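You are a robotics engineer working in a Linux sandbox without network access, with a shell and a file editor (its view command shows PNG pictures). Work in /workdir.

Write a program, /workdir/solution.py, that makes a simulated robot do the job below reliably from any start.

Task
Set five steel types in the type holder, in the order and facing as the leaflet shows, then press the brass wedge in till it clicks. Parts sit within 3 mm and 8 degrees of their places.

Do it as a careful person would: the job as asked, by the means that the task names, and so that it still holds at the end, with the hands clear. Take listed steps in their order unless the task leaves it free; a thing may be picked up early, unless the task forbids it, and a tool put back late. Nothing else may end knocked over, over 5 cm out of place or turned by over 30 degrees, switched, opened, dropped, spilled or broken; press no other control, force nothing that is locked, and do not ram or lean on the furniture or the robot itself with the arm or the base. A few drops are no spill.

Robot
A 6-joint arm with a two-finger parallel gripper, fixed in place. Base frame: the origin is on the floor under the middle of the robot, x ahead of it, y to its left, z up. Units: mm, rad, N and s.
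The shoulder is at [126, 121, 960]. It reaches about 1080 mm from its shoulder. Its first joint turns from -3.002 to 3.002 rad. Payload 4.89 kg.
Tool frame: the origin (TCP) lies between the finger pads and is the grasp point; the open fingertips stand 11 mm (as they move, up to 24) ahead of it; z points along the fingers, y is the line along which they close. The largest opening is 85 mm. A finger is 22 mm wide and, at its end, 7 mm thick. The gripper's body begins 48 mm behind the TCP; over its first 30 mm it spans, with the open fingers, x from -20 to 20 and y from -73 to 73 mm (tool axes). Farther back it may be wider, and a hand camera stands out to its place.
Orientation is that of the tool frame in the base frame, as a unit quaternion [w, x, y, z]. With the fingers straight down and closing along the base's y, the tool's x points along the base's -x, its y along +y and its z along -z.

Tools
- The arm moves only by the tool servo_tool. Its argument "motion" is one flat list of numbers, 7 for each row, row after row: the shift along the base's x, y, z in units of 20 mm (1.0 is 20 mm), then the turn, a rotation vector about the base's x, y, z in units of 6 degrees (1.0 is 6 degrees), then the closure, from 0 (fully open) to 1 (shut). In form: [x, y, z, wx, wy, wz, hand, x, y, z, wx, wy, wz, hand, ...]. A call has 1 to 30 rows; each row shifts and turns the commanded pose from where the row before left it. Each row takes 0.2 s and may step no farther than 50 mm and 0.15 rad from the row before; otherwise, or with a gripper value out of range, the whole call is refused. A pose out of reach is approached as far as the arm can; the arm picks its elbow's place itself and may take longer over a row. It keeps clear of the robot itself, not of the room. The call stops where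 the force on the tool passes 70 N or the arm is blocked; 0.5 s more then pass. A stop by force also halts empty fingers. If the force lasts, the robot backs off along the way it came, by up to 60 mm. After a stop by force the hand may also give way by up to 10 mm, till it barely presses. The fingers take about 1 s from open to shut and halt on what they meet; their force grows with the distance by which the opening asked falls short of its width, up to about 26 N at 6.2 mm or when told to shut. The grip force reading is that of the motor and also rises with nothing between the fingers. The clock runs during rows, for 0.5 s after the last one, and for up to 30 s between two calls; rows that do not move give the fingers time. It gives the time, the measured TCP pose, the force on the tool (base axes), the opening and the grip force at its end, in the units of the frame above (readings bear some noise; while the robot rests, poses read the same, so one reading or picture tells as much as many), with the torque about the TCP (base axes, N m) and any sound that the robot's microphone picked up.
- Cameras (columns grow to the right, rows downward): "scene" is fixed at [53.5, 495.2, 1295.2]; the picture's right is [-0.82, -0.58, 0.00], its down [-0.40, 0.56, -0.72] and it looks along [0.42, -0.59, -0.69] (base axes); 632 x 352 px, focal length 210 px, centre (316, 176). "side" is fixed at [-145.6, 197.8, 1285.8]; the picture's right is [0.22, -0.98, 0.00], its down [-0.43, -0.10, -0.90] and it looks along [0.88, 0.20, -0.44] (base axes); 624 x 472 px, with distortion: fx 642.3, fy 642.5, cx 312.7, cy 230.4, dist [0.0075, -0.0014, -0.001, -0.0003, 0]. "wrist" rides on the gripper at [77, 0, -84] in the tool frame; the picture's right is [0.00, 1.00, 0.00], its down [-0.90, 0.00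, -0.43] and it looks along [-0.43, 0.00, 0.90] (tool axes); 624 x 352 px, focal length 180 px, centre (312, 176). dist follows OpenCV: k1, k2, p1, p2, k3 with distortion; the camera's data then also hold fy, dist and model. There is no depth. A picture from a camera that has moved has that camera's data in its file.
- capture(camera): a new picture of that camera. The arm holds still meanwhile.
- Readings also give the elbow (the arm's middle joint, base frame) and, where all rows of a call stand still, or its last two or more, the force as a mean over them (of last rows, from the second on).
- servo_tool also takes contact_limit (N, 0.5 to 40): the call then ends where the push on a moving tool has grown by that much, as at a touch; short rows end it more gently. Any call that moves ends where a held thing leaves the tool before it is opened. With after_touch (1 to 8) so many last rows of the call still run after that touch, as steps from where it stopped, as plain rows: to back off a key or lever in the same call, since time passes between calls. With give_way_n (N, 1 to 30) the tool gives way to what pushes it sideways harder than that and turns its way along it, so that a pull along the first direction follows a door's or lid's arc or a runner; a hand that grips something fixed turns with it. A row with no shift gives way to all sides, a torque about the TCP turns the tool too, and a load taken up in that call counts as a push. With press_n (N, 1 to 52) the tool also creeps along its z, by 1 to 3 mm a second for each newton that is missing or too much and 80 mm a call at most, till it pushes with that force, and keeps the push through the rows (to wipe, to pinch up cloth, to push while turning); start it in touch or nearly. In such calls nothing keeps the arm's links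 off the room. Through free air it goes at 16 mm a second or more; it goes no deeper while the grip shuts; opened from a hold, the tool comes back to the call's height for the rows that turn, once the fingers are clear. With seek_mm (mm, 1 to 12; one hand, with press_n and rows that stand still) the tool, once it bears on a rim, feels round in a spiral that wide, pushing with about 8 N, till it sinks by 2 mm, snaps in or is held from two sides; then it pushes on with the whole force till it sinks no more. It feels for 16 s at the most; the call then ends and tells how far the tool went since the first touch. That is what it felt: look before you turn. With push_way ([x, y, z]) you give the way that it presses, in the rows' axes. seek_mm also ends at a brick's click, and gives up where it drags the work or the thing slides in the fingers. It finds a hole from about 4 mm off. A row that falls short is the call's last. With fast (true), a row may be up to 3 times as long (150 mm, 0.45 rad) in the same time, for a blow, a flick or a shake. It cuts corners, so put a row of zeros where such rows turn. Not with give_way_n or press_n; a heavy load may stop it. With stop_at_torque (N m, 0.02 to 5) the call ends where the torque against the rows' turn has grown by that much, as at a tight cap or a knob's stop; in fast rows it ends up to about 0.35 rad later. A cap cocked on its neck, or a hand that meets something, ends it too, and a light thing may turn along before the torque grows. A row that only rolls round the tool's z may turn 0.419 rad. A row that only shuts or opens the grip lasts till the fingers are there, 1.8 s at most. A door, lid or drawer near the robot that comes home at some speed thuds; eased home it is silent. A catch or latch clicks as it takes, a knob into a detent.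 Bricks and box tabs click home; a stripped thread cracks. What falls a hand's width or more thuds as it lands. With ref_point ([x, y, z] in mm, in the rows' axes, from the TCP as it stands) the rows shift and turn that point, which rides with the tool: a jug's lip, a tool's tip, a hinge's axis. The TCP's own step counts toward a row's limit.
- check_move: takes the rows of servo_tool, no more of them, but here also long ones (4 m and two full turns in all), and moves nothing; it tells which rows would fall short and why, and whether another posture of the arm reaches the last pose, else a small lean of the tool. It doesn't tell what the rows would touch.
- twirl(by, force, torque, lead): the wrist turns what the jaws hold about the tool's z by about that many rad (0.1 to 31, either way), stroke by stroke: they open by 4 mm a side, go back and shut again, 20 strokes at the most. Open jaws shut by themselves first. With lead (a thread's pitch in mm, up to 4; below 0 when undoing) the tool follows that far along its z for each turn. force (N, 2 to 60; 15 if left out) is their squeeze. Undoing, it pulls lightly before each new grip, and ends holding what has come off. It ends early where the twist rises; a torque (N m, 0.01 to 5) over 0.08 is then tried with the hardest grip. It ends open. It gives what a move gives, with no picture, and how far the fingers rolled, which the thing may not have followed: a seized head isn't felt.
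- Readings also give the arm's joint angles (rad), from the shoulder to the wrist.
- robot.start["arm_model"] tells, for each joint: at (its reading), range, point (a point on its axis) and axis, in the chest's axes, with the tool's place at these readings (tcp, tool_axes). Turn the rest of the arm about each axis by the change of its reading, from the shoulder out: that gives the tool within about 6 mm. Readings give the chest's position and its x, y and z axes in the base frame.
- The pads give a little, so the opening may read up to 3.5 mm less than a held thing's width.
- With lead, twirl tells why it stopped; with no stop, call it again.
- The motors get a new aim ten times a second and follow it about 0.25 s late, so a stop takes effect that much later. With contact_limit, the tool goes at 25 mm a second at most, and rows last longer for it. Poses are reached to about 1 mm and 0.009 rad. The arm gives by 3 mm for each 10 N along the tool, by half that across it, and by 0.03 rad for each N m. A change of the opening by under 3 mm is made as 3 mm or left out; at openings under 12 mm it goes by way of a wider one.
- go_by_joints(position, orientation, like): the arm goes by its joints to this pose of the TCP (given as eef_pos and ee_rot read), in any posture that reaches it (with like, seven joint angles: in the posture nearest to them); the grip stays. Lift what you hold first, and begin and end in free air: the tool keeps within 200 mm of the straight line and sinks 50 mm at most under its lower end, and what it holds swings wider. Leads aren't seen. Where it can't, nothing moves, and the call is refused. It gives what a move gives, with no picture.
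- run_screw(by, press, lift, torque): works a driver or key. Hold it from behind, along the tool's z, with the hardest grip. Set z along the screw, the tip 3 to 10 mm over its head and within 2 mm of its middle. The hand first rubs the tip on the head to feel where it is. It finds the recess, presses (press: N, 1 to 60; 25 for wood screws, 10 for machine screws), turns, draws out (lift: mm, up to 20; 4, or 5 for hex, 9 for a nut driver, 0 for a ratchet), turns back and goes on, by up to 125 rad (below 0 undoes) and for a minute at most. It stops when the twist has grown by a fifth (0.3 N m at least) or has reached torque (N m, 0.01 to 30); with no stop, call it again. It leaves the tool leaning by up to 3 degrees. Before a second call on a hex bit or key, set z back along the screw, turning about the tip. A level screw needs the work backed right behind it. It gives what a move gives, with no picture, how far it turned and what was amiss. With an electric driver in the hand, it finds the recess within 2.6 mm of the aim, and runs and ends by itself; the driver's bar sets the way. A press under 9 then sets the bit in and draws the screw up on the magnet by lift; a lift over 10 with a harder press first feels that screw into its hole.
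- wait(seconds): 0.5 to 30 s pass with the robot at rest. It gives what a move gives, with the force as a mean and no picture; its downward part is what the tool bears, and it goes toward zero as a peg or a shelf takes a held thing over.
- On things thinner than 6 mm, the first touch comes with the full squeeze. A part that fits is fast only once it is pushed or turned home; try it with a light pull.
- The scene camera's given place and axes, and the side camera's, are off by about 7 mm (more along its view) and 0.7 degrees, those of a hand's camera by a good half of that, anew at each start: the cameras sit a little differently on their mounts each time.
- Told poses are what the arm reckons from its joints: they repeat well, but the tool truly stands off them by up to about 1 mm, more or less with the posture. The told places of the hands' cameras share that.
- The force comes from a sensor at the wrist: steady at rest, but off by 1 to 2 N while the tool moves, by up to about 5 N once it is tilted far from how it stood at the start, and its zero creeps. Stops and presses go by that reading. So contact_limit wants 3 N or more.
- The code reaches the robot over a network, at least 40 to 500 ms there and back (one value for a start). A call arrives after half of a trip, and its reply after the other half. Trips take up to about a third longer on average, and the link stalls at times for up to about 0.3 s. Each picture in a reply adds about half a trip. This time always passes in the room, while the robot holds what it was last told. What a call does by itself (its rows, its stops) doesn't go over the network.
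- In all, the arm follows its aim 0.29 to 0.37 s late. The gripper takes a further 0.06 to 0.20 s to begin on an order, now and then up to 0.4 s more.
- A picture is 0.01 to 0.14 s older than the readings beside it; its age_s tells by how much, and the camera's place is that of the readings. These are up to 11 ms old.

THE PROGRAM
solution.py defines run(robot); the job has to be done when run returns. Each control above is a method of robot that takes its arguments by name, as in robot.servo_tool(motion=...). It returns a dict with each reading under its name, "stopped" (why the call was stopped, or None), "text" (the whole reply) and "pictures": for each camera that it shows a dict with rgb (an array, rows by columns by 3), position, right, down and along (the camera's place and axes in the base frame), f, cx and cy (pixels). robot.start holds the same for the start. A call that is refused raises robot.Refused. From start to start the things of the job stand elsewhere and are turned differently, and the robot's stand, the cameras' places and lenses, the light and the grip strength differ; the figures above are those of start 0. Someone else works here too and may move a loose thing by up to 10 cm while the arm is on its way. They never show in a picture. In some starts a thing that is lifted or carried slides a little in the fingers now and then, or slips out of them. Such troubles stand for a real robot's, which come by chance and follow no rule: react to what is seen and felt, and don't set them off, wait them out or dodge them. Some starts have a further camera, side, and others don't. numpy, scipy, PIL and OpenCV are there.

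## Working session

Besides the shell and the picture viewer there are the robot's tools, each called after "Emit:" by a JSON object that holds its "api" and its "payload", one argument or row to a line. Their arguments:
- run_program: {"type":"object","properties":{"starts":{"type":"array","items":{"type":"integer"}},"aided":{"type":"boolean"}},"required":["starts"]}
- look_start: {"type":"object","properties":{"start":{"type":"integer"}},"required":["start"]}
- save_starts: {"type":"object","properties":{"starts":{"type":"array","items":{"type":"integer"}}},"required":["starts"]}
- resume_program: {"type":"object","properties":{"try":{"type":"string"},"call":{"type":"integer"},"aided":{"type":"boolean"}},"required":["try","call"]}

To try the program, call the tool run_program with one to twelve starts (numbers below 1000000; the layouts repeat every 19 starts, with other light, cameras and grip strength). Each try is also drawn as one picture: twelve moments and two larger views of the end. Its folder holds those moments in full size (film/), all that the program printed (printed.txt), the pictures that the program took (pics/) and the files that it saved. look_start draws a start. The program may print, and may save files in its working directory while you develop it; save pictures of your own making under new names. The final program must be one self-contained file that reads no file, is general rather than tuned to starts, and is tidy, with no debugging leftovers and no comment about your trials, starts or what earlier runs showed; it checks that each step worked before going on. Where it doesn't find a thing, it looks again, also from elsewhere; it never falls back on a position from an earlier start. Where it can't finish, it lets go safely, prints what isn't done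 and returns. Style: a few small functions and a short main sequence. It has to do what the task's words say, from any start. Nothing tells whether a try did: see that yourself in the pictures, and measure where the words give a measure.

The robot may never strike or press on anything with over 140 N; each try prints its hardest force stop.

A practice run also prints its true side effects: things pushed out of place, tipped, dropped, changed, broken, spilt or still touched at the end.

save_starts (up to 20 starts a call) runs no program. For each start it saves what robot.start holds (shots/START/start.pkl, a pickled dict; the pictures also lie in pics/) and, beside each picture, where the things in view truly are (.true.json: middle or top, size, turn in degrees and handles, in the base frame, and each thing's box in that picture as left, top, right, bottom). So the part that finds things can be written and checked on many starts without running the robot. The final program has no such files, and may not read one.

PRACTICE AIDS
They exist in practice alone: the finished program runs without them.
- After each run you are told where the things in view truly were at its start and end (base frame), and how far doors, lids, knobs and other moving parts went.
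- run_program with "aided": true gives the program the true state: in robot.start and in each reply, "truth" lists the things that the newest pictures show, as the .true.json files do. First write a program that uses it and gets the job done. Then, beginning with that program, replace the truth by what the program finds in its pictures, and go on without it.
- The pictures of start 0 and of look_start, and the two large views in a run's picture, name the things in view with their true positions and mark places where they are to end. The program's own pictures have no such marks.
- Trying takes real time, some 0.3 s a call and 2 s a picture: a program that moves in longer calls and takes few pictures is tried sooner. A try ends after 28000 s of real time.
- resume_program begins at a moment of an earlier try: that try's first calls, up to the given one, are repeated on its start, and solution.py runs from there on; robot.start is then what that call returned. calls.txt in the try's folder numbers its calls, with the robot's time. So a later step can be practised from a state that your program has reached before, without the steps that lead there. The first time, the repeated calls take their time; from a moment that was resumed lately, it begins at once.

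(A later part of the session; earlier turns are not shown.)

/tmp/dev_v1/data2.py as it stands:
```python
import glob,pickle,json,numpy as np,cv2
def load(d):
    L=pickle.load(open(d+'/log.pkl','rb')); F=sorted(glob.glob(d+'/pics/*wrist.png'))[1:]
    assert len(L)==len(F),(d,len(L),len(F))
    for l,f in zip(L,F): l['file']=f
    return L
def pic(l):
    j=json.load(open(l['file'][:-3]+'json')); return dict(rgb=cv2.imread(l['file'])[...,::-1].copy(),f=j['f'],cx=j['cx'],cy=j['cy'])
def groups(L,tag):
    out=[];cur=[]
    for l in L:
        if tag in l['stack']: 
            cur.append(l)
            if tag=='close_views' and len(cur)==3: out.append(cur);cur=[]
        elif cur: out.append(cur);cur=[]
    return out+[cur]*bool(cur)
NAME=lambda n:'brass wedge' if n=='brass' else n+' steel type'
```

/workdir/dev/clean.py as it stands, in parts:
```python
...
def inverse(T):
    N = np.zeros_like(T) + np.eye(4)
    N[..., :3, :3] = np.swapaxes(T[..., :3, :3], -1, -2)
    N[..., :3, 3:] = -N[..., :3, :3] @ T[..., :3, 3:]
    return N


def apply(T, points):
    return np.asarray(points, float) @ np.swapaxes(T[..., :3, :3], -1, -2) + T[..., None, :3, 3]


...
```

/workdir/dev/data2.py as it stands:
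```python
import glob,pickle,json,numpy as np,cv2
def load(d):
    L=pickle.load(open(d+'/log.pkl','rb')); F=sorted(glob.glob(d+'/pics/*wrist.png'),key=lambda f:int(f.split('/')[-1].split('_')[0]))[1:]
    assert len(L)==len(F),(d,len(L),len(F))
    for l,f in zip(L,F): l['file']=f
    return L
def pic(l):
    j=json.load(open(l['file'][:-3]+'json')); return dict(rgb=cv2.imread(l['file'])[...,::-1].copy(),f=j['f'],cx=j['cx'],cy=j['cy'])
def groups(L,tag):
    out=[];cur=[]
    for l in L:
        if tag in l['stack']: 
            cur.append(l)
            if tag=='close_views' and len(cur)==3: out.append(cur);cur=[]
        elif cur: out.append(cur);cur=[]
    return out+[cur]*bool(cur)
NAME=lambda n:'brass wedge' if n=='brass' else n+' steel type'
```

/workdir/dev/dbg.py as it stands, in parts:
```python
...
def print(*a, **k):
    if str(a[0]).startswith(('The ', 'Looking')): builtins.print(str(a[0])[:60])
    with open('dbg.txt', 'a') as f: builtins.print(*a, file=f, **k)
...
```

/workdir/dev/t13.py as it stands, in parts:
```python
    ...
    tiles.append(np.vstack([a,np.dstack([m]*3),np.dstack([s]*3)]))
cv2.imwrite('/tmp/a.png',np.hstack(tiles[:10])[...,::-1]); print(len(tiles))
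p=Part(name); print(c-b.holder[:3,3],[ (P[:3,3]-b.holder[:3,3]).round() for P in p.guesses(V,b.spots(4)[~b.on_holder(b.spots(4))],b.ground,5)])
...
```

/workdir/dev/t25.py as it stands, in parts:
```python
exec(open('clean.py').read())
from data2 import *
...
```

Emit:
{"api": "run_program", "payload": {
  "starts": [105,106,107,108,109,110,111,112,113],
  "aided": true
}}

```text
start 105: the program ran to its end; ended at 706 s after 319 calls; force stops 0; side effects: none; picture: runs/019_start105/film.png
truly, at the start (base frame, mm): white steel type middle [488.0, -602.0, 764.0], turned -69.0 degrees; blue steel type middle [372.0, -647.0, 772.0], turned 130.0 degrees; green steel type middle [437.0, -669.0, 772.0], turned -94.0 degrees; yellow steel type middle [346.0, -803.0, 764.0], turned 39.0 degrees; red steel type middle [264.0, -748.0, 764.0], turned -130.0 degrees; brass wedge middle [546.0, -628.0, 747.0], turned -44.0 degrees
truly, at the end (base frame, mm): white steel type middle [403.0, -644.0, 784.0], turned -90.0 degrees; blue steel type middle [403.0, -658.0, 784.0], turned -90.0 degrees; green steel type middle [403.0, -672.0, 784.0], turned -90.0 degrees; yellow steel type middle [403.0, -686.0, 784.0], turned -90.0 degrees; red steel type middle [404.0, -700.0, 784.0], turned -90.0 degrees; brass wedge middle [403.0, -716.0, 786.0], turned 90.0 degrees; orange steel type middle [399.0, -857.0, 770.0], turned -90.0 degrees; wedge block middle [508.0, -730.0, 752.0], turned -90.0 degrees; type block middle [423.0, -525.0, 751.0], turned -90.0 degrees; type block middle [423.0, -835.0, 751.0], turned -90.0 degrees; purple steel type middle [447.0, -503.0, 770.0], turned -90.0 degrees; pink steel type middle [447.0, -857.0,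 770.0], turned -180.0 degrees; bearing roller middle [333.0, -371.0, 756.0], turned -90.0 degrees; bearing roller middle [373.0, -371.0, 756.0], turned -90.0 degrees; bearing roller middle [413.0, -371.0, 756.0], turned -90.0 degrees; leaflet middle [713.0, -747.0, 873.0], turned -93.0 degrees
Looking again: the part slipped out.
The five types are set and the wedge has clicked in.

start 106: the program ran to its end; ended at 1313 s after 528 calls; force stops 0; side effects: none; picture: runs/019_start106/film.png
truly, at the start (base frame, mm): white steel type middle [769.0, 384.0, 764.0], turned -53.0 degrees; blue steel type middle [531.0, 614.0, 764.0], turned 128.0 degrees; green steel type middle [666.0, 661.0, 764.0], turned -28.0 degrees; yellow steel type middle [602.0, 598.0, 764.0], turned 35.0 degrees; red steel type middle [800.0, 598.0, 764.0], turned 1.0 degrees; brass wedge middle [662.0, 410.0, 747.0], turned 103.0 degrees; bearing roller middle [279.0, 433.0, 756.0], turned 0.0 degrees; bearing roller middle [321.0, 433.0, 756.0], turned 0.0 degrees; bearing roller middle [279.0, 473.0, 756.0], turned 0.0 degrees; bearing roller middle [321.0, 473.0, 756.0], turned 0.0 degrees; roller block middle [300.0, 473.0, 746.0], turned 0.0 degrees; bearing roller middle [279.0, 513.0, 756.0], turned 0.0 degrees; bearing roller middle [321.0, 513.0, 756.0], turned 0.0 degrees; black end plate middle [285.0, 593.0, 744.0], turned 180.0 degrees; purple steel type middle [453.0, 547.0, 770.0], turned 0.0 degrees; flanged inner race middle [50.0, 448.0, 758.0], turned 0.0 degrees
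truly, at the end (base frame, mm): white steel type middle [594.0, 502.0, 784.0], turned 0.0 degrees; blue steel type middle [608.0, 503.0, 784.0], turned 0.0 degrees; green steel type middle [622.0, 503.0, 784.0], turned 0.0 degrees; yellow steel type middle [636.0, 503.0, 784.0], turned 0.0 degrees; red steel type middle [650.0, 503.0, 784.0], turned 0.0 degrees; brass wedge middle [666.0, 503.0, 786.0], turned 180.0 degrees; orange steel type middle [807.0, 499.0, 770.0], turned 0.0 degrees; wedge block middle [680.0, 608.0, 752.0], turned 0.0 degrees; type block middle [475.0, 523.0, 751.0], turned 0.0 degrees; type block middle [785.0, 523.0, 751.0], turned 0.0 degrees; purple steel type middle [453.0, 547.0, 770.0], turned 0.0 degrees; pink steel type middle [807.0, 547.0, 770.0], turned -90.0 degrees; bearing roller middle [321.0, 433.0, 756.0], turned 0.0 degrees; bearing roller middle [321.0, 473.0, 756.0], turned 0.0 degrees; bearing roller middle [321.0, 513.0, 756.0], turned 0.0 degrees; roller block middle [300.0, 473.0, 746.0], turned 0.0 degrees
Looking again: the part slipped out.
Looking again: the part slipped out.
Looking again: the part slipped out.
Looking again: the part slipped out.
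The five types are set and the wedge has clicked in.

start 107: the program ran to its end; ended at 567 s after 250 calls; force stops 0; side effects: none; picture: runs/019_start107/film.png
truly, at the start (base frame, mm): white steel type middle [652.0, 456.0, 764.0], turned 47.0 degrees; blue steel type middle [617.0, 426.0, 764.0], turned -42.0 degrees; green steel type middle [605.0, 690.0, 764.0], turned -141.0 degrees; yellow steel type middle [779.0, 473.0, 764.0], turned -143.0 degrees; red steel type middle [652.0, 635.0, 764.0], turned -132.0 degrees; brass wedge middle [535.0, 679.0, 747.0], turned -74.0 degrees
truly, at the end (base frame, mm): white steel type middle [694.0, 553.0, 784.0], turned 0.0 degrees; blue steel type middle [708.0, 553.0, 784.0], turned 0.0 degrees; green steel type middle [722.0, 553.0, 784.0], turned 0.0 degrees; yellow steel type middle [736.0, 553.0, 784.0], turned 0.0 degrees; red steel type middle [750.0, 553.0, 784.0], turned 0.0 degrees; brass wedge middle [766.0, 553.0, 786.0], turned -180.0 degrees; orange steel type middle [907.0, 549.0, 770.0], turned 0.0 degrees; wedge block middle [780.0, 658.0, 752.0], turned 0.0 degrees; type block middle [575.0, 573.0, 751.0], turned 0.0 degrees; type block middle [885.0, 573.0, 751.0], turned 0.0 degrees; purple steel type middle [553.0, 597.0, 770.0], turned 0.0 degrees; pink steel type middle [907.0, 597.0, 770.0], turned -90.0 degrees; leaflet middle [736.0, 842.0, 873.0], turned -7.0 degrees; bearing roller middle [421.0, 483.0, 756.0], turned 0.0 degrees; bearing roller middle [421.0, 523.0, 756.0], turned 0.0 degrees; bearing roller middle [421.0, 563.0, 756.0], turned 0.0 degrees
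The five types are set and the wedge has clicked in.

start 108: the program ran to its end; ended at 625 s after 266 calls; force stops 0; side effects: none; picture: runs/019_start108/film.png
truly, at the start (base frame, mm): white steel type middle [574.0, 655.0, 764.0], turned 176.0 degrees; blue steel type middle [810.0, 682.0, 764.0], turned -21.0 degrees; green steel type middle [628.0, 651.0, 764.0], turned 158.0 degrees; yellow steel type middle [761.0, 489.0, 764.0], turned 120.0 degrees; red steel type middle [706.0, 480.0, 764.0], turned -51.0 degrees; brass wedge middle [508.0, 671.0, 747.0], turned -166.0 degrees
truly, at the end (base frame, mm): white steel type middle [644.0, 553.0, 784.0], turned 0.0 degrees; blue steel type middle [658.0, 553.0, 784.0], turned 0.0 degrees; green steel type middle [672.0, 552.0, 784.0], turned 0.0 degrees; yellow steel type middle [686.0, 553.0, 784.0], turned 0.0 degrees; red steel type middle [700.0, 553.0, 784.0], turned 0.0 degrees; brass wedge middle [716.0, 553.0, 786.0], turned 180.0 degrees; orange steel type middle [857.0, 549.0, 770.0], turned 0.0 degrees; wedge block middle [730.0, 658.0, 752.0], turned 0.0 degrees; type block middle [835.0, 573.0, 751.0], turned 0.0 degrees; type block middle [525.0, 573.0, 751.0], turned 0.0 degrees; pink steel type middle [857.0, 597.0, 770.0], turned -90.0 degrees; purple steel type middle [503.0, 597.0, 770.0], turned 0.0 degrees; leaflet middle [704.0, 829.0, 873.0], turned 1.0 degrees; bearing roller middle [371.0, 483.0, 756.0], turned 0.0 degrees; bearing roller middle [371.0, 523.0, 756.0], turned 0.0 degrees; bearing roller middle [371.0, 563.0, 756.0], turned 0.0 degrees
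The five types are set and the wedge has clicked in.

start 109: the program ran to its end; ended at 2228 s after 975 calls; force stops 0; side effects: none; picture: runs/019_start109/film.png
truly, at the start (base frame, mm): white steel type middle [490.0, 385.0, 764.0], turned 105.0 degrees; blue steel type middle [708.0, 369.0, 764.0], turned -71.0 degrees; green steel type middle [459.0, 563.0, 764.0], turned 50.0 degrees; yellow steel type middle [615.0, 552.0, 764.0], turned 152.0 degrees; red steel type middle [694.0, 381.0, 747.0], turned 58.0 degrees; brass wedge middle [574.0, 350.0, 747.0], turned -43.0 degrees
truly, at the end (base frame, mm): white steel type middle [594.0, 453.0, 784.0], turned 0.0 degrees; blue steel type middle [608.0, 453.0, 784.0], turned 0.0 degrees; green steel type middle [622.0, 453.0, 784.0], turned 0.0 degrees; yellow steel type middle [636.0, 453.0, 784.0], turned 0.0 degrees; red steel type middle [650.0, 453.0, 784.0], turned 0.0 degrees; brass wedge middle [666.0, 453.0, 786.0], turned 0.0 degrees; orange steel type middle [807.0, 449.0, 770.0], turned 0.0 degrees; wedge block middle [682.0, 558.0, 752.0], turned 3.0 degrees; type block middle [475.0, 473.0, 751.0], turned 0.0 degrees; type block middle [785.0, 473.0, 751.0], turned 0.0 degrees; purple steel type middle [453.0, 497.0, 770.0], turned 0.0 degrees; pink steel type middle [807.0, 497.0, 770.0], turned -90.0 degrees; leaflet middle [680.0, 709.0, 873.0], turned -1.0 degrees; bearing roller middle [321.0, 383.0, 756.0], turned 0.0 degrees; bearing roller middle [321.0, 423.0, 756.0], turned 0.0 degrees; bearing roller middle [321.0, 463.0, 756.0], turned 0.0 degrees
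Looking again: the part slipped out.
Looking again: the fingers missed the green part.
Looking again: the part slipped out.
Looking again: the part slipped out.
Looking again: the part slipped out.
Looking again: the part slipped out.
Looking again: the part slipped out.
Looking again: the part slipped out.
Looking again: the part slipped out.
Looking again: the part slipped out.
The five types are set and the wedge has clicked in.

start 110: the program ran to its end; ended at 608 s after 230 calls; force stops 0; side effects: none; picture: runs/019_start110/film.png
truly, at the start (base frame, mm): white steel type middle [610.0, 311.0, 764.0], turned -155.0 degrees; blue steel type middle [917.0, 500.0, 764.0], turned -143.0 degrees; green steel type middle [678.0, 502.0, 764.0], turned 18.0 degrees; yellow steel type middle [814.0, 251.0, 764.0], turned 66.0 degrees; red steel type middle [717.0, 498.0, 764.0], turned -102.0 degrees; brass wedge middle [749.0, 283.0, 747.0], turned 75.0 degrees; bearing roller middle [379.0, 413.0, 756.0], turned 0.0 degrees; bearing roller middle [379.0, 373.0, 756.0], turned 0.0 degrees; bearing roller middle [379.0, 333.0, 756.0], turned 0.0 degrees; bearing roller middle [421.0, 413.0, 756.0], turned 0.0 degrees; bearing roller middle [421.0, 373.0, 756.0], turned 0.0 degrees; roller block middle [400.0, 373.0, 746.0], turned 0.0 degrees; bearing roller middle [421.0, 333.0, 756.0], turned 0.0 degrees; black end plate middle [385.0, 493.0, 744.0], turned 180.0 degrees; leaflet middle [265.0, 677.0, 873.0], turned 0.0 degrees; purple steel type middle [553.0, 447.0, 770.0], turned 0.0 degrees
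truly, at the end (base frame, mm): white steel type middle [694.0, 403.0, 784.0], turned 0.0 degrees; blue steel type middle [708.0, 403.0, 784.0], turned 0.0 degrees; green steel type middle [722.0, 403.0, 784.0], turned 0.0 degrees; yellow steel type middle [736.0, 402.0, 784.0], turned 0.0 degrees; red steel type middle [750.0, 403.0, 784.0], turned 0.0 degrees; brass wedge middle [766.0, 403.0, 786.0], turned 180.0 degrees; orange steel type middle [907.0, 399.0, 770.0], turned 0.0 degrees; wedge block middle [780.0, 508.0, 752.0], turned 0.0 degrees; type block middle [575.0, 423.0, 751.0], turned 0.0 degrees; type block middle [885.0, 423.0, 751.0], turned 0.0 degrees; purple steel type middle [553.0, 447.0, 770.0], turned 0.0 degrees; pink steel type middle [907.0, 447.0, 770.0], turned -90.0 degrees; leaflet middle [816.0, 682.0, 873.0], turned -10.0 degrees; bearing roller middle [421.0, 333.0, 756.0], turned 0.0 degrees; bearing roller middle [421.0, 373.0, 756.0], turned 0.0 degrees; bearing roller middle [421.0, 413.0, 756.0], turned 0.0 degrees
The five types are set and the wedge has clicked in.

start 111: the program ran to its end; ended at 543 s after 226 calls; force stops 0; side effects: none; picture: runs/019_start111/film.png
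truly, at the start (base frame, mm): white steel type middle [694.0, 397.0, 764.0], turned -52.0 degrees; blue steel type middle [511.0, 598.0, 764.0], turned -102.0 degrees; green steel type middle [602.0, 583.0, 764.0], turned 64.0 degrees; yellow steel type middle [740.0, 625.0, 764.0], turned 39.0 degrees; red steel type middle [523.0, 354.0, 764.0], turned 134.0 degrees; brass wedge middle [640.0, 367.0, 747.0], turned 74.0 degrees; leaflet middle [165.0, 777.0, 873.0], turned 0.0 degrees; brass cage middle [55.0, 548.0, 749.0], turned 10.0 degrees; steel tyre middle [-30.0, 503.0, 752.0], turned 0.0 degrees; flanged inner race middle [50.0, 448.0, 758.0], turned 0.0 degrees; bearing roller middle [279.0, 513.0, 756.0], turned 0.0 degrees; black end plate middle [285.0, 593.0, 744.0], turned 180.0 degrees; bearing roller middle [279.0, 473.0, 756.0], turned 0.0 degrees; bearing roller middle [321.0, 513.0, 756.0], turned 0.0 degrees; bearing roller middle [279.0, 433.0, 756.0], turned 0.0 degrees; roller block middle [300.0, 473.0, 746.0], turned 0.0 degrees
truly, at the end (base frame, mm): white steel type middle [594.0, 503.0, 784.0], turned 0.0 degrees; blue steel type middle [608.0, 503.0, 784.0], turned 0.0 degrees; green steel type middle [622.0, 503.0, 784.0], turned 0.0 degrees; yellow steel type middle [636.0, 503.0, 784.0], turned 0.0 degrees; red steel type middle [650.0, 503.0, 784.0], turned 0.0 degrees; brass wedge middle [666.0, 503.0, 786.0], turned 180.0 degrees; orange steel type middle [807.0, 499.0, 770.0], turned 0.0 degrees; wedge block middle [680.0, 608.0, 752.0], turned 0.0 degrees; type block middle [785.0, 523.0, 751.0], turned 0.0 degrees; type block middle [475.0, 523.0, 751.0], turned 0.0 degrees; pink steel type middle [807.0, 547.0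, 770.0], turned -90.0 degrees; purple steel type middle [453.0, 547.0, 770.0], turned 0.0 degrees; leaflet middle [725.0, 755.0, 873.0], turned 0.0 degrees; bearing roller middle [321.0, 433.0, 756.0], turned 0.0 degrees; bearing roller middle [321.0, 473.0, 756.0], turned 0.0 degrees; bearing roller middle [321.0, 513.0, 756.0], turned 0.0 degrees
The five types are set and the wedge has clicked in.

start 112: the program ran to its end; ended at 2966 s after 995 calls; force stops 0; side effects: none; picture: runs/019_start112/film.png
truly, at the start (base frame, mm): white steel type middle [771.0, 528.0, 764.0], turned 39.0 degrees; blue steel type middle [741.0, 350.0, 764.0], turned 5.0 degrees; green steel type middle [621.0, 322.0, 764.0], turned -24.0 degrees; yellow steel type middle [646.0, 579.0, 764.0], turned 112.0 degrees; red steel type middle [560.0, 526.0, 764.0], turned -81.0 degrees; brass wedge middle [729.0, 568.0, 747.0], turned -81.0 degrees; steel tyre middle [120.0, 453.0, 752.0], turned 0.0 degrees; brass cage middle [205.0, 498.0, 749.0], turned 10.0 degrees; flanged inner race middle [200.0, 398.0, 758.0], turned 0.0 degrees; leaflet middle [315.0, 727.0, 873.0], turned 0.0 degrees; bearing roller middle [429.0, 463.0, 756.0], turned 0.0 degrees; bearing roller middle [429.0, 423.0, 756.0], turned 0.0 degrees; bearing roller middle [429.0, 383.0, 756.0], turned 0.0 degrees; black end plate middle [435.0, 543.0, 744.0], turned 180.0 degrees
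truly, at the end (base frame, mm): white steel type middle [555.0, 338.0, 747.0], turned -30.0 degrees; blue steel type middle [741.0, 350.0, 764.0], turned 5.0 degrees; green steel type middle [656.0, 328.0, 764.0], turned 0.0 degrees; yellow steel type middle [646.0, 579.0, 764.0], turned 112.0 degrees; red steel type middle [560.0, 526.0, 764.0], turned -81.0 degrees; brass wedge middle [728.0, 568.0, 747.0], turned -90.0 degrees; bearing roller middle [468.0, 384.0, 756.0], turned -1.0 degrees; bearing roller middle [469.0, 424.0, 756.0], turned -1.0 degrees; purple steel type middle [603.0, 497.0, 770.0], turned 0.0 degrees; bearing roller middle [469.0, 464.0, 756.0], turned -1.0 degrees; type block middle [625.0, 473.0, 751.0], turned 0.0 degrees; bearing roller middle [426.0, 385.0, 756.0], turned -1.0 degrees; roller block middle [448.0, 425.0, 746.0], turned -1.0 degrees; bearing roller middle [427.0, 425.0, 756.0], turned -1.0 degrees; bearing roller middle [428.0, 465.0, 756.0], turned -1.0 degrees; black end plate middle [435.0, 543.0, 744.0], turned 180.0 degrees
Looking again: the part slipped out.
Looking again: the part slipped out.
Looking again: the part slipped out.
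Looking again: the fingers met something at the white part.
Looking again: the fingers met something at the white part.
Looking again: the fingers met something at the white part.
Looking again: the fingers met something at the white part.
Looking again: the fingers met something at the white part.
Looking again: the fingers met something at the white part.
Looking again: the fingers met something at the white part.
Looking again: the fingers met something at the white part.
Looking again: the fingers met something at the white part.
Looking again: the fingers met something at the white part.
Looking again: the fingers met something at the white part.
Looking again: the fingers met something at the white part.
Looking again: the fingers met something at the white part.
Looking again: the fingers met something at the white part.
Looking again: the fingers met something at the white part.
Looking again: the fingers met something at the white part.
Looking again: the fingers met something at the white part.
Looking again: the fingers met something at the white part.
Looking again: the fingers met something at the white part.
The job is not done: the white part cannot be gripped. Parts

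start 113: the program ran to its end; ended at 577 s after 247 calls; force stops 0; side effects: none; picture: runs/019_start113/film.png
truly, at the start (base frame, mm): white steel type middle [627.0, 670.0, 764.0], turned -112.0 degrees; blue steel type middle [516.0, 724.0, 764.0], turned -16.0 degrees; green steel type middle [739.0, 463.0, 764.0], turned 81.0 degrees; yellow steel type middle [907.0, 421.0, 764.0], turned 17.0 degrees; red steel type middle [439.0, 581.0, 764.0], turned 156.0 degrees; brass wedge middle [775.0, 387.0, 747.0], turned -140.0 degrees; flanged inner race middle [100.0, 498.0, 758.0], turned 0.0 degrees; brass cage middle [105.0, 598.0, 749.0], turned 10.0 degrees; steel tyre middle [20.0, 553.0, 752.0], turned 0.0 degrees; bearing roller middle [329.0, 483.0, 756.0], turned 0.0 degrees; bearing roller middle [329.0, 523.0, 756.0], turned 0.0 degrees; bearing roller middle [329.0, 563.0, 756.0], turned 0.0 degrees; bearing roller middle [371.0, 483.0, 756.0], turned 0.0 degrees; roller block middle [350.0, 523.0, 746.0], turned 0.0 degrees; bearing roller middle [371.0, 523.0, 756.0], turned 0.0 degrees; bearing roller middle [371.0, 563.0, 756.0], turned 0.0 degrees
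truly, at the end (base frame, mm): white steel type middle [644.0, 553.0, 784.0], turned 0.0 degrees; blue steel type middle [658.0, 553.0, 784.0], turned 0.0 degrees; green steel type middle [672.0, 553.0, 784.0], turned 0.0 degrees; yellow steel type middle [686.0, 553.0, 784.0], turned 0.0 degrees; red steel type middle [700.0, 553.0, 784.0], turned 0.0 degrees; brass wedge middle [716.0, 553.0, 786.0], turned 180.0 degrees; orange steel type middle [857.0, 549.0, 770.0], turned 0.0 degrees; wedge block middle [730.0, 658.0, 752.0], turned 0.0 degrees; type block middle [835.0, 573.0, 751.0], turned 0.0 degrees; type block middle [525.0, 573.0, 751.0], turned 0.0 degrees; pink steel type middle [857.0, 597.0, 770.0], turned -90.0 degrees; purple steel type middle [503.0, 597.0, 770.0], turned 0.0 degrees; bearing roller middle [371.0, 483.0, 756.0], turned 0.0 degrees; bearing roller middle [371.0, 523.0, 756.0], turned 0.0 degrees; bearing roller middle [371.0, 563.0, 756.0], turned 0.0 degrees; leaflet middle [797.0, 848.0, 873.0], turned -13.0 degrees
The five types are set and the wedge has clicked in.
```

```bash
cd /workdir; sh rep.sh 019
```

```text
start105 9 moves:  go False [ -0.8 21.7 -25.5 18.4 21.1 46.2] [-117. -9. 121. 143. 74. -23.] | part slipped out. | OK | END t 706.4 pics 88 cpu 87 
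start106 14 moves: part slipped out. | part slipped out. | part slipped out. | part slipped out. |  in hand err [ 2.3 0.7 -4.7] tilt 3 yaw 180.0 w 21.9 pic 144 |  sink 27.2 [ 3.1 0.1 -0.5] |  sink 27.4 [ 2.2 -0.6 -0.8] |  sink 27.2 [ 3. -0.3 -0.2] |  sink 27.3 [ 2.4 -0.5 -0.7] |  sink 5.6 [ 2.2 -0.3 -2.1] | OK | END t 1312.6 pics 148 cpu 133 
start107 7 moves: OK | END t 566.8 pics 65 cpu 52 
start108 8 moves: OK | END t 625.0 pics 70 cpu 55 
start109 24 moves: part slipped out. | fingers missed the green part | part slipped out. | part slipped out. | part slipped out. |  TRUTH moved wedge block [ 49.7 104.9 11.8] -> [ 51.7 104.9 11.8] 3.0 0 pic 120 | part slipped out. | part slipped out. | found red e16.1 brass e0.3 |  inspect False red e16.1 score 0.09 [-43.1 -20.4 27. ] pic 187 | found red e11.7 brass e0.4 |  inspect False red e11.7 score 0.09 [-43.5 -24.9 27. ] pic 202 | found red e15.8 brass e0.6 |  inspect False red e15.8 score 0.09 [-41.4 -20.8 27. ] pic 217 | found red e16.6 brass e0.4 |  inspect False red e16.6 score 0.09 [-41. -20. 27.] pic 232 |  inspect True red e16.3 score 0.11 [-40.7 -20.4 27. ] pic 247 |  in hand err [ 3.9 -0.1 16.8] tilt 119 yaw -150.0 w 13.9 pic 248 |  sink -7.5 [-1.2 -4.6 -2.6] | part slipped out. | part slipped out. |  in hand err [ 6.9 0.1 -7.9] tilt 6 yaw 28.0 w 13.9 pic 286 |  sink 8.1 [-1.4 -2.7 0.3] | part slipped out. | OK | END t 2228.4 pics 327 cpu 315 
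start110 6 moves: OK | END t 607.8 pics 60 cpu 49 
start111 6 moves: OK | END t 543.4 pics 60 cpu 50 
start112 27 moves: part slipped out. |  plan None white | part slipped out. | part slipped out. | fingers met something at the  | fingers met something at the  | fingers met something at the  | fingers met something at the  | fingers met something at the  | fingers met something at the  | fingers met something at the  | fingers met something at the  | fingers met something at the  | fingers met something at the  | fingers met something at the  | fingers met something at the  | fingers met something at the  | fingers met something at the  | fingers met something at the  | fingers met something at the  | fingers met something at the  | fingers met something at the  | fingers met something at the  |  sink 28.8 [-0.6 -1.5 -0.2] |  sink 27.5 [-0.4 -0.9 -0.4] |  plan None white | The job is not done: the white part cann | END t 2965.4 pics 368 cpu 709 
start113 7 moves:  sink 3.9 [2.2 1. 1.7] |  TRUTH moved red steel type [22.3 -0. 44.2] -> [20.3 -0. 44.2] 0.0 0 pic 62 | OK | END t 577.1 pics 65 cpu 49 
```

```bash
cd /workdir/runs; grep -v "found\|REPLY" 019_start112/dbg.txt | cut -c1-130 | sed -n '2,24p;70,90p'; cd ../dev; cat > t26.py <<'E'
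exec(open('clean.py').read())
from data2 import *
import sys
L=load(sys.argv[1]); T=[]
for n in sys.argv[2:]:
    p=pic(L[int(n)-1])['rgb'][:230,112:512].copy(); cv2.putText(p,n,(5,20),0,.7,(255,0,0),2); T.append(p)
while len(T)%4: T.append(T[0]*0)
cv2.imwrite('/tmp/a.png',np.vstack([np.hstack(T[i:i+4]) for i in range(0,len(T),4)])[...,::-1])
E
```

```text
survey 12 [779.4 452.9 741.4] 0.0 mount [ 0.2  0.9 -2.7  0.1  0.2 -0.1] cpu 32
  inspect True white e1.4 score 0.33 yaw err -0 [-8.2 75.1 24. ] pic 19
  plan white seat=True cost -2.4 w14 tilt 0/0 tip [-0.  0.  3.] goal [-36.   0.  44.] cpu 1
Looking again: the part slipped out.
  inspect True white e2.3 score 0.40  [-22.  110.7   7. ] pic 35
  plan white seat=False cost -2.4 w14 tilt 0/0 tip [  4.   0. -12.] goal [-225.  -95.    7.] cpu 1
  in hand err [3.1 0.2 0.7] tilt 94 yaw -178.0 w 14.1 pic 37
    sink 2.1 [0.  0.5 1. ]
  inspect True white e1.4 score 0.29  [-224.1  -95.8    7. ] pic 40
  plan None white
  inspect True green e1.5 score 0.28 yaw err -1 [-159.  -131.2   24. ] pic 43
  plan green seat=False cost -3.0 w14 tilt 0/0 tip [  0.  -0. -11.] goal [-125. -125.   24.] cpu 5
  in hand err [ 0.6  0.2 -1. ] tilt 0 yaw 0.0 w 14.1 pic 45
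    sink -0.2 [-0.8  0.  -0. ]
  inspect True white e1.5 score 0.32  [-224.  -96.    7.] pic 48
  plan white seat=False cost 0.1 w14 tilt 20/70 tip [ 1.   0.  -0.2] goal [-215. -125.   24.] cpu 1
Looking again: the part slipped out.
  inspect True white e1.7 score 0.38  [-202.6 -110.3    7. ] pic 64
  plan white seat=False cost 1.5 w14 tilt 40/50 tip [-2.3  0.  -8.9] goal [-215. -125.   24.] cpu 1
Looking again: the part slipped out.
  inspect True white e1.9 score 0.35  [-276.6  -94.4    7. ] pic 79
  plan white seat=False cost 0.9 w14 tilt 60/30 tip [ -4.8   0.  -12.7] goal [-225. -115.   24.] cpu 1
Looking again: the fingers met something at the white part.
  inspect True white e1.8 score 0.37  [-276.4  -94.4    7. ] pic 319
  plan white seat=False cost 7.5 w14 tilt 40/50 tip [-2.3  0.  -8.9] goal [-225. -115.   24.] cpu 1
Looking again: the fingers met something at the white part.
  inspect True white e1.7 score 0.32  [-276.3  -94.3    7. ] pic 334
  plan white seat=False cost 7.5 w14 tilt 40/50 tip [-2.3  0.  -8.9] goal [-225. -115.   24.] cpu 1
Looking again: the fingers met something at the white part.
  inspect True white e1.7 score 0.35  [-276.3  -94.5    7. ] pic 349
  plan white seat=False cost 7.6 w14 tilt 20/70 tip [ 1.   0.  -0.2] goal [-225. -115.   24.] cpu 1
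Looking again: the fingers met something at the white part.
  inspect True white e1.8 score 0.34  [-276.4  -94.4    7. ] pic 364
  plan white seat=False cost 8.4 w14 tilt 60/30 tip [ -4.8   0.  -12.7] goal [-225. -115.   24.] cpu 1
  in hand err [ 2.2 -0.9 -2. ] tilt 1 yaw -30.0 w 14.1 pic 365
    sink 28.8 [-0.6 -1.5 -0.2]
    sink 27.5 [-0.4 -0.9 -0.4]
    sink 1.9 [-0.4 -1.1 -0.8]
  inspect True white e2.1 score 0.35  [-225.3 -116.2    7. ] pic 368
  plan None white
The job is not done: the white part cannot be gripped. Parts not set: white, blue, green, yellow, red, brass.
END t 2965.4 pics 368 cpu 709 
  blue [ -38.4 -102.9   22.6] 5.0 0 
  yellow [-133.3  126.1   22.6] 112.0 0 
```

```bash
cd /workdir/dev; python t26.py ../runs/019_start109 185 186 187 247; python - <<'E'
exec(open('clean.py').read())
from data2 import *
L=load('../runs/019_start109'); t=L[186]['truth']['red steel type']; print(t, apply(inverse(L[-1]['holder']),[t['centre']]))
E
```

```text
{'name': 'red steel type', 'centre': [587.0, 417.0, 764.0], 'size': [14.0, 14.0, 48.0], 'yaw': -1.0, 'tilt': 28, 'foot_top_z': [740.0, 789.0]} [[-43.27085513 -36.14490171  23.75406934]]
```

View /tmp/a.png

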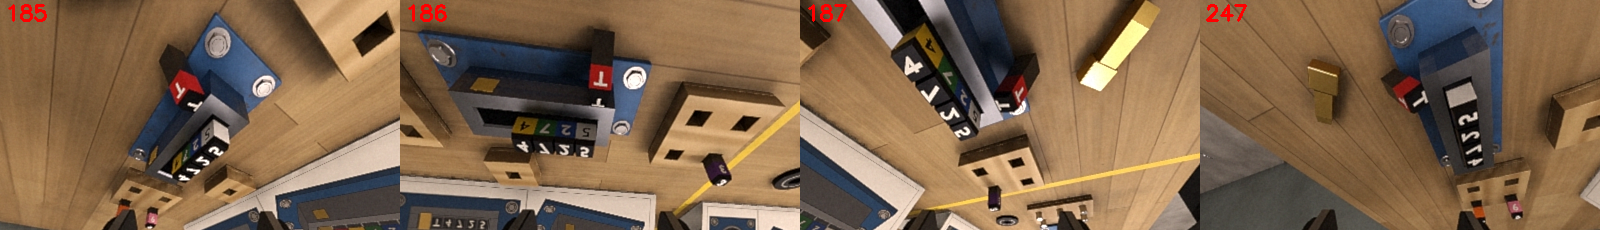

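```bash
cd /workdir/dev; wc -l p*.py; cat p5_bench.py p6_plan.py
```

```text
  202 p1_geom.py
   83 p2_arm.py
  175 p3_see.py
  159 p4_parts.py
  162 p5_bench.py
  101 p6_plan.py
  343 p7_job.py
 1225 total


# ---------------------------------------------------------------- the bench, in the holder's frame
# Origin: on the bench under the holder's middle; x along the slot to the wedge's end; y to the leaflet.

HOLDER = Shape([((-81, 81), (-35.4, 35.4), (0, 8)), ((-55, 55), (-19, 19), (8, 20)),
                ((-55, 55), (-19, -8), (8, 42)), ((-55, 55), (8, 19), (8, 42)),
                ((-55, -44), (-19, 19), (8, 42)), ((44, 55), (-19, 19), (8, 42))]
               + [((x - 7, x + 7), (y - 7, y + 7), (8, 15)) for x in (-71, 71) for y in (-25.5, 25.5)],
               [rim(81.4, 35.7, 0), rim(81.3, 35.6, 7.7)], [rim(55, 19, 8), rim(55, 19, 42.2)], [rim(44.5, 8.6, 42.2)])
PLATE = Shape(HOLDER.solids[:6], [rim(81.3, 35.6, 7.7)])
TYPE_BLOCK = Shape([((-42, 42), (-44, 44), (0, 21.3))], [rim(42, 44, 0), rim(42, 44, 21.3)],
                   *[[rim(7.8, 7.8, 21.3) + [x, y, 0]] for x in (-22, 22) for y in (-24, 24)])
WEDGE_BLOCK = Shape([((-26, 26), (-26, 26), (0, 6))]
                    + [(*spans, (6, 23.2)) for wall in ((-26, -7.8), (7.8, 26))
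                       for spans in itertools.permutations([wall, (-26, 26)])],
                    [rim(26, 26, 0), rim(26, 26, 23.2)], [rim(7.8, 7.8, 23.2)])
BLOCKS = [(TYPE_BLOCK, shift(-155, 20)), (TYPE_BLOCK, shift(155, 20)), (WEDGE_BLOCK, shift(50, 105))]
SEATS = dict(zip([*SIGNS, "brass"], shift([-36, -22, -8, 6, 20, 36], 0, [44, 44, 44, 44, 44, 46])))
BAY = 275
SHEET = turn("x", -27)
TABLE_HEIGHT = 750
HOLDER_MARKS = [("plate", grid([62, 70, 78], [-11, 0, 11], [8])), ("plate", grid([-62, -70, -78], [-11, 0, 11], [8])),
                ("wood", grid([-88, 88], [-28, -10, 10, 28], [0])), ("wood", grid(range(-70, 71, 20), [-42, 42], [0])),
                ("plate", grid(range(-50, 51, 20), [-32, 32], [8]))]
LEAFLET_MARKS = [("white", apply(SHEET, grid(range(-200, 201, 50), [0], [7, 19]))),
                 ("wood", grid(range(-200, 201, 50), [-7], [0])),
                 ("plate", apply(SHEET, np.r_[grid([55, 100, 145], [0], [36, 97]), grid([22, 180], [0], [67]),
                                              [(-160, 0, 55), (-110, 0, 48), (-60, 0, 40), (-28, 0, 58)]])),
                 ("white", apply(SHEET, grid([-204, -2, 204], [0], [30, 60, 90])))]


def best_match(views, poses, marks):
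    """The score and the pose, of those given, at which the views best show each set of points in its paint."""
    score = 1.
    for paint, points in marks:
        score = score * looks_like(views, paint, apply(poses, points))
        keep = np.argsort(-score)[:len(poses) // 3 + 1]
        poses, score = poses[keep], score[keep]
    return score[0] ** (1 / len(marks)), poses[0]


def match_holder(views, pose):
    """The score and the pose of the holder near a rough place."""
    for wide, high, yaws, step in [(64, 0, 90, 6), (16, 32, 8, 4), (6, 12, 3, 1.5)]:
        across = np.arange(-wide, wide + 1, step)
        x, y, z, yaw = grid(across, across, np.arange(-high, high + 1, 2 * step), np.arange(-yaws, yaws + 1, step)).T
        score, pose = best_match(views, shift(x, y, z) @ pose @ turn("z", yaw), HOLDER_MARKS)
    return score, pose


def spot_holders(view):
    """Rough poses of the blue patches in a view that look like the holder, the likeliest first."""
    blue = cv2.morphologyEx(np.uint8(view.like("plate") * view.usable > .5), cv2.MORPH_CLOSE, np.ones((7, 7)))
    _, _, stats, middles = cv2.connectedComponentsWithStats(blue)
    rays = view.rays(middles[1:][stats[1:, cv2.CC_STAT_AREA] > 25])
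    rays = rays[rays[:, 2] < -.4]
    places = view.eye + rays * (TABLE_HEIGHT - view.eye[2]) / rays[:, 2:]
    found = []
    for score, pose in sorted((match_holder([view], shift(*place)) for place in places), key=lambda match: -match[0]):
        if score > .3 and all(np.linalg.norm((pose - other)[:3, 3]) > 100 for other in found):
            found.append(shift(z=TABLE_HEIGHT - pose[2, 3]) @ pose)
    return found


class Bench:
    """All that is known of the things on the bench."""

    def __init__(self, holder):
        self.holder = holder
        self.blocks = [holder @ place for _, place in BLOCKS]
        self.leaflets = [holder @ turn("z", side) @ shift(x, 150) for side in (0, 180) for x in (-400, 0, 400)]
        self.parts = [Part(name) for name in SEATS]
        self.views = []

    @property
    def heading(self):
        return bearing(self.holder[:, 0])

    def point(self, x, y, z):
        return apply(self.holder, [(x, y, z)])[0]

    def fixture(self):
        blocks = [b for (shape, _), pose in zip(BLOCKS, self.blocks) for b in shape.boxes(pose)]
        return HOLDER.boxes(self.holder) + blocks

    def solid(self, *without):
        """Boxes of the holder, the blocks, the spare types in them and the parts."""
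        spares = [box(pose, (15 * side, 29 * side), (y - 7, y + 7), (6, 54))
                  for pose, side in zip(self.blocks, (-1, 1)) for y in (-24, 24)]
        return self.fixture() + spares + [b for part in self.parts if part not in without for b in part.boxes()]

    def things(self, *without):
        """The same with the leaflets and whatever may be in the next bays."""
        leaflets = [box(pose @ SHEET, (-220, 220), (0, 120), (-60, 305)) for pose in self.leaflets]
        xs = [(inverse(self.holder) @ part.pose)[0, 3] for part in self.parts if part.pose is not None]
        bays = [box(self.holder, (side * max([BAY] + [side * x + 70 for x in xs]), side * 1000), (-250, 400), (0, 55))
                for side in (-1, 1)]
        return self.solid(*without) + leaflets + bays

    def blanked(self, views):
        """The views without the leaflets, whose print has the colours of the parts."""
        leaflets = [box(pose @ SHEET, (-235, 235), (-8, 120), (-60, 310)) for pose in self.leaflets]
        for view in views:
            view.blank(leaflets, self.holder[2, 3])
        return views

    def slab(self, height):
        return box(self.holder, (-1500, 1500), (-400, 600), (-100, height))

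    def shunned(self, *without):
        """What the arm keeps off on its way, with the whole layer in which loose things may stand."""
        return self.things(*without) + [self.slab(56)]

    def room(self, T, opening, *without):
        free = room(T, opening, self.things(*without), enough=6.)
        free[room(T, opening, [self.slab(0)], enough=2.) < 2] = -99
        return free

    def ground(self, points):
        """The height of the bench or fixture under the points."""
        z = np.full(points.shape[:-1], self.holder[2, 3])
        for frame, half in self.fixture():
            x, y, _ = np.moveaxis(np.abs((points - frame[:3, 3]) @ frame[:3, :3]), -1, 0)
            z[(x < half[0] - 2) & (y < half[1] - 2) & (z < frame[2, 3] + half[2])] = frame[2, 3] + half[2]
        return z

    def on_holder(self, points):
        return np.all(np.abs(apply(inverse(self.holder), points)[:, :2]) < [70, 42], axis=1)

    def spots(self, step, wide=BAY, front=-212):
        """Places all over the bay, before the leaflets."""
        spots = apply(self.holder, grid(np.arange(-wide, wide, step), np.arange(front, 260, step), [0]))
        for pose in self.leaflets:
            x, y, _ = apply(inverse(pose), spots).T
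            spots = spots[(np.abs(x) > 215) | (y < -3)]
        return spots

    def orient(self, views):
        """Turns the holder's frame so that the leaflet stands behind it."""
        x, y, yaw = grid(range(-90, 151, 10), range(120, 281, 4), range(-26, 27, 2)).T
        score, leaflet, holder = max(((*best_match(views, pose @ shift(x, y) @ turn("z", yaw), LEAFLET_MARKS), pose)
                                      for pose in self.holder @ turn("z", [0, 180])), key=lambda found: found[0])
        if score > .3:
            self.holder, self.blocks = holder, [holder @ place for _, place in BLOCKS]
            self.leaflets = [leaflet] + [holder @ shift(x, 175) for x in (-475, -900, 520)]
        return score

    def calibrate(self, views):
        """Fits the holder's pose and the camera's mount to the views."""
        def blue(view):
            return np.clip(view.colour[..., 1:2] - view.colour[..., :1], 0, 1.2).repeat(2, 2)
        freedom = [10, 10, 10, 0, 0, 5]
        pose, _ = fit(PLATE, self.holder, views, freedom, [10, 8, 6, 4, 3], image=blue, calibrate=True)
        self.holder, met = fit(HOLDER, pose, views, freedom, [3, 3, 2, 2, 1.5, 1.5, 1.5], calibrate=True)
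        return met

    def fit_blocks(self, views):
        for i, (shape, place) in enumerate(BLOCKS):
            starts = self.holder @ place @ shift([0, 10, -10, 0, 0], [0, 0, 0, 10, -10])
            fits = [fit(shape, pose, views, [5, 5, 0, 0, 0, 5], [6, 5, 4, 3, 2, 1.5]) for pose in starts]
            self.blocks[i] = max(fits, key=lambda found: found[1])[0]


# ---------------------------------------------------------------- choosing grasps

SLACK = 9.      # The fingers open this much wider than the part.
ENTRY = 6.      # A type enters the slot this far beside its seat.
Move = collections.namedtuple("Move", "cost part grasp width goal seating")


def grasps(part):
    """For each way to close on the part: its width, and grasps (tool poses in its frame) with their costs."""
    down = -part.pose[2, :3]
    tilt, u, v = grid(np.arange(-60, 61, 10), np.arange(-27, 28, 3), np.arange(-26, 27, 2)).T
    for axis, spans in enumerate(TYPE_HOLDS if part.is_type else WEDGE_HOLDS):
        if abs(down[axis]) > .25:
            continue
        width = spans[axis][1] - spans[axis][0]
        tip = fingertip(width)
        face = grid(*[[0] if i == axis else np.arange(low + .7, high, 1.4) for i, (low, high) in enumerate(spans)])
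        G = []
        for y in (np.eye(3)[axis], -np.eye(3)[axis]):
            frame, z = shift(*face.mean(0)), unit(down - (down @ y) * y)
            frame[:3, :3] = np.c_[np.cross(y, z), y, z]
            G.append(frame @ turn("y", tilt) @ shift(u, 0, v - tip))
        G = np.concatenate(G)
        x, _, z = np.moveaxis(apply(inverse(G), face), -1, 0)
        area = 2. * np.sum((np.abs(x) < 11) & (z < tip), axis=1)
        lever = np.hypot(*(inverse(G)[:, [0, 2], 3] - [0, tip - 12]).T)
        fine = (area > 70) & np.all((np.abs(x) > 20) | (z > tip - 34), axis=1)
        yield width, G[fine], (.04 * lever - np.minimum(area, 190) / 35)[fine]


def lifted(T, bench, *boxes):
    """The tool pose raised till the open fingers and these boxes of the tool frame are over the loose things."""
    boxes = list(boxes) + finger_boxes(np.eye(4), 85) + finger_boxes(np.eye(4), 14)
    lowest = min((T @ frame)[2, 3] - np.abs((T @ frame)[2, :3]) @ half for frame, half in boxes)
    return shift(z=max(bench.holder[2, 3] + 78 - lowest, 25)) @ T


def strain(T, width, bench, *without):
    """The cost of having the tool at poses T and of coming down to them; infinite where it cannot."""
    cost = .03 * np.degrees(np.arccos(np.clip(-T[:, 2, 2], -1, 1)))
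    free = np.full(len(T), 5.)
    for height, opening in [(0, width)] + [(height, width + SLACK) for height in (0, 25, 55, 90)]:
        fine = free > 1.4
        if fine.any():
            free[fine] = np.minimum(free[fine], bench.room(shift(z=height) @ T[fine], opening, *without))
    return np.where(free > 1.4, cost + 6 / np.maximum(free, 1), np.inf)


def free_spot(bench, part):
    """A place on the bare bench, well within reach and away from all other things."""
    spots = bench.spots(10, BAY - 40, -125)
    spots = spots[looks_like(bench.views, "wood", spots[:, None] + grid([-35, 0, 35], [-35, 0, 35], [0])) > .6]
    if not len(spots):
        raise Trouble("there is no free place on the bench")
    free = clearance([box(shift(*spots.T), (-1, 1), (-1, 1), (1, 3))], bench.things(part), 75.)
    return spots[np.argmax(free - .05 * np.abs(np.hypot(*spots[:, :2].T) - 650))]


def goals(bench, part, aside):
    """Sets of poses to bring the part to, the best first: its seat, then resting poses to take it up from anew."""
    if not aside and (not part.is_type or part.pose[2, 2] > .99):
        yield True, bench.holder @ SEATS[part.name] @ turn("z", [0] if part.is_type else [0, 180])
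    spot = free_spot(bench, part)
    turned = shift(*spot) @ turn("z", np.arange(0, 360, 60))
    upper = np.argmax(np.abs(part.pose[2, :3]))
    level = [turn("y", -90), turn("x", 90), np.eye(4)][upper] @ turn("yxx"[upper], 180 * (part.pose[2, upper] < 0))
    if part.is_type and part.pose[2, 2] < .99:
        yield False, part.dropped(turned, bench.ground)
    if not part.is_type and upper != 0:
        yield False, part.dropped(np.concatenate([turned @ turn("y", a) for a in (-90, 90)]), bench.ground)
    if not part.is_type and upper == 1 and not aside:
        yield False, bench.blocks[2] @ shift(z=32) @ turn("z", [0, 90, 180, 270])
    if np.linalg.norm(spot[:2] - part.pose[:2, 3]) > 20:
        yield False, part.dropped(turned @ level, bench.ground)


def plan(bench, part, aside=False):
    """The best move that brings the part nearer to its seat, or else aside; None if there is none."""
    picks = []
    for width, G, cost in grasps(part):
        cost = cost + strain(part.pose @ G, width, bench, part)
        for grasp in part.failed:
            cost = cost + 1.5 * (np.sum(G[:, :3, :3] * grasp[:3, :3], axis=(1, 2)) > 2.9)
        best = np.argsort(cost)[:min(np.isfinite(cost).sum(), 1500)]
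        picks.append((width, G[best], cost[best]))
    for is_seat, poses in goals(bench, part, aside):
        moves = []
        for goal, (width, G, cost) in itertools.product(poses, picks):
            usable = np.abs(G[:, 1, 1]) > .9 if is_seat else np.abs((goal @ G)[:, 2, 1]) < .2
            if not usable.any():
                continue
            total = cost[usable] + strain(goal @ G[usable], width, bench, part)
            if is_seat:
                total[bench.room(goal @ shift(ENTRY + 2, 0, -3) @ G[usable], width, part) < 0] = np.inf
            moves.append(Move(total.min(), part, G[usable][np.argmin(total)], width, goal, is_seat))
        best = min(moves, key=lambda move: move.cost, default=None)
        if best and np.isfinite(best.cost):
            return best
    return None
```

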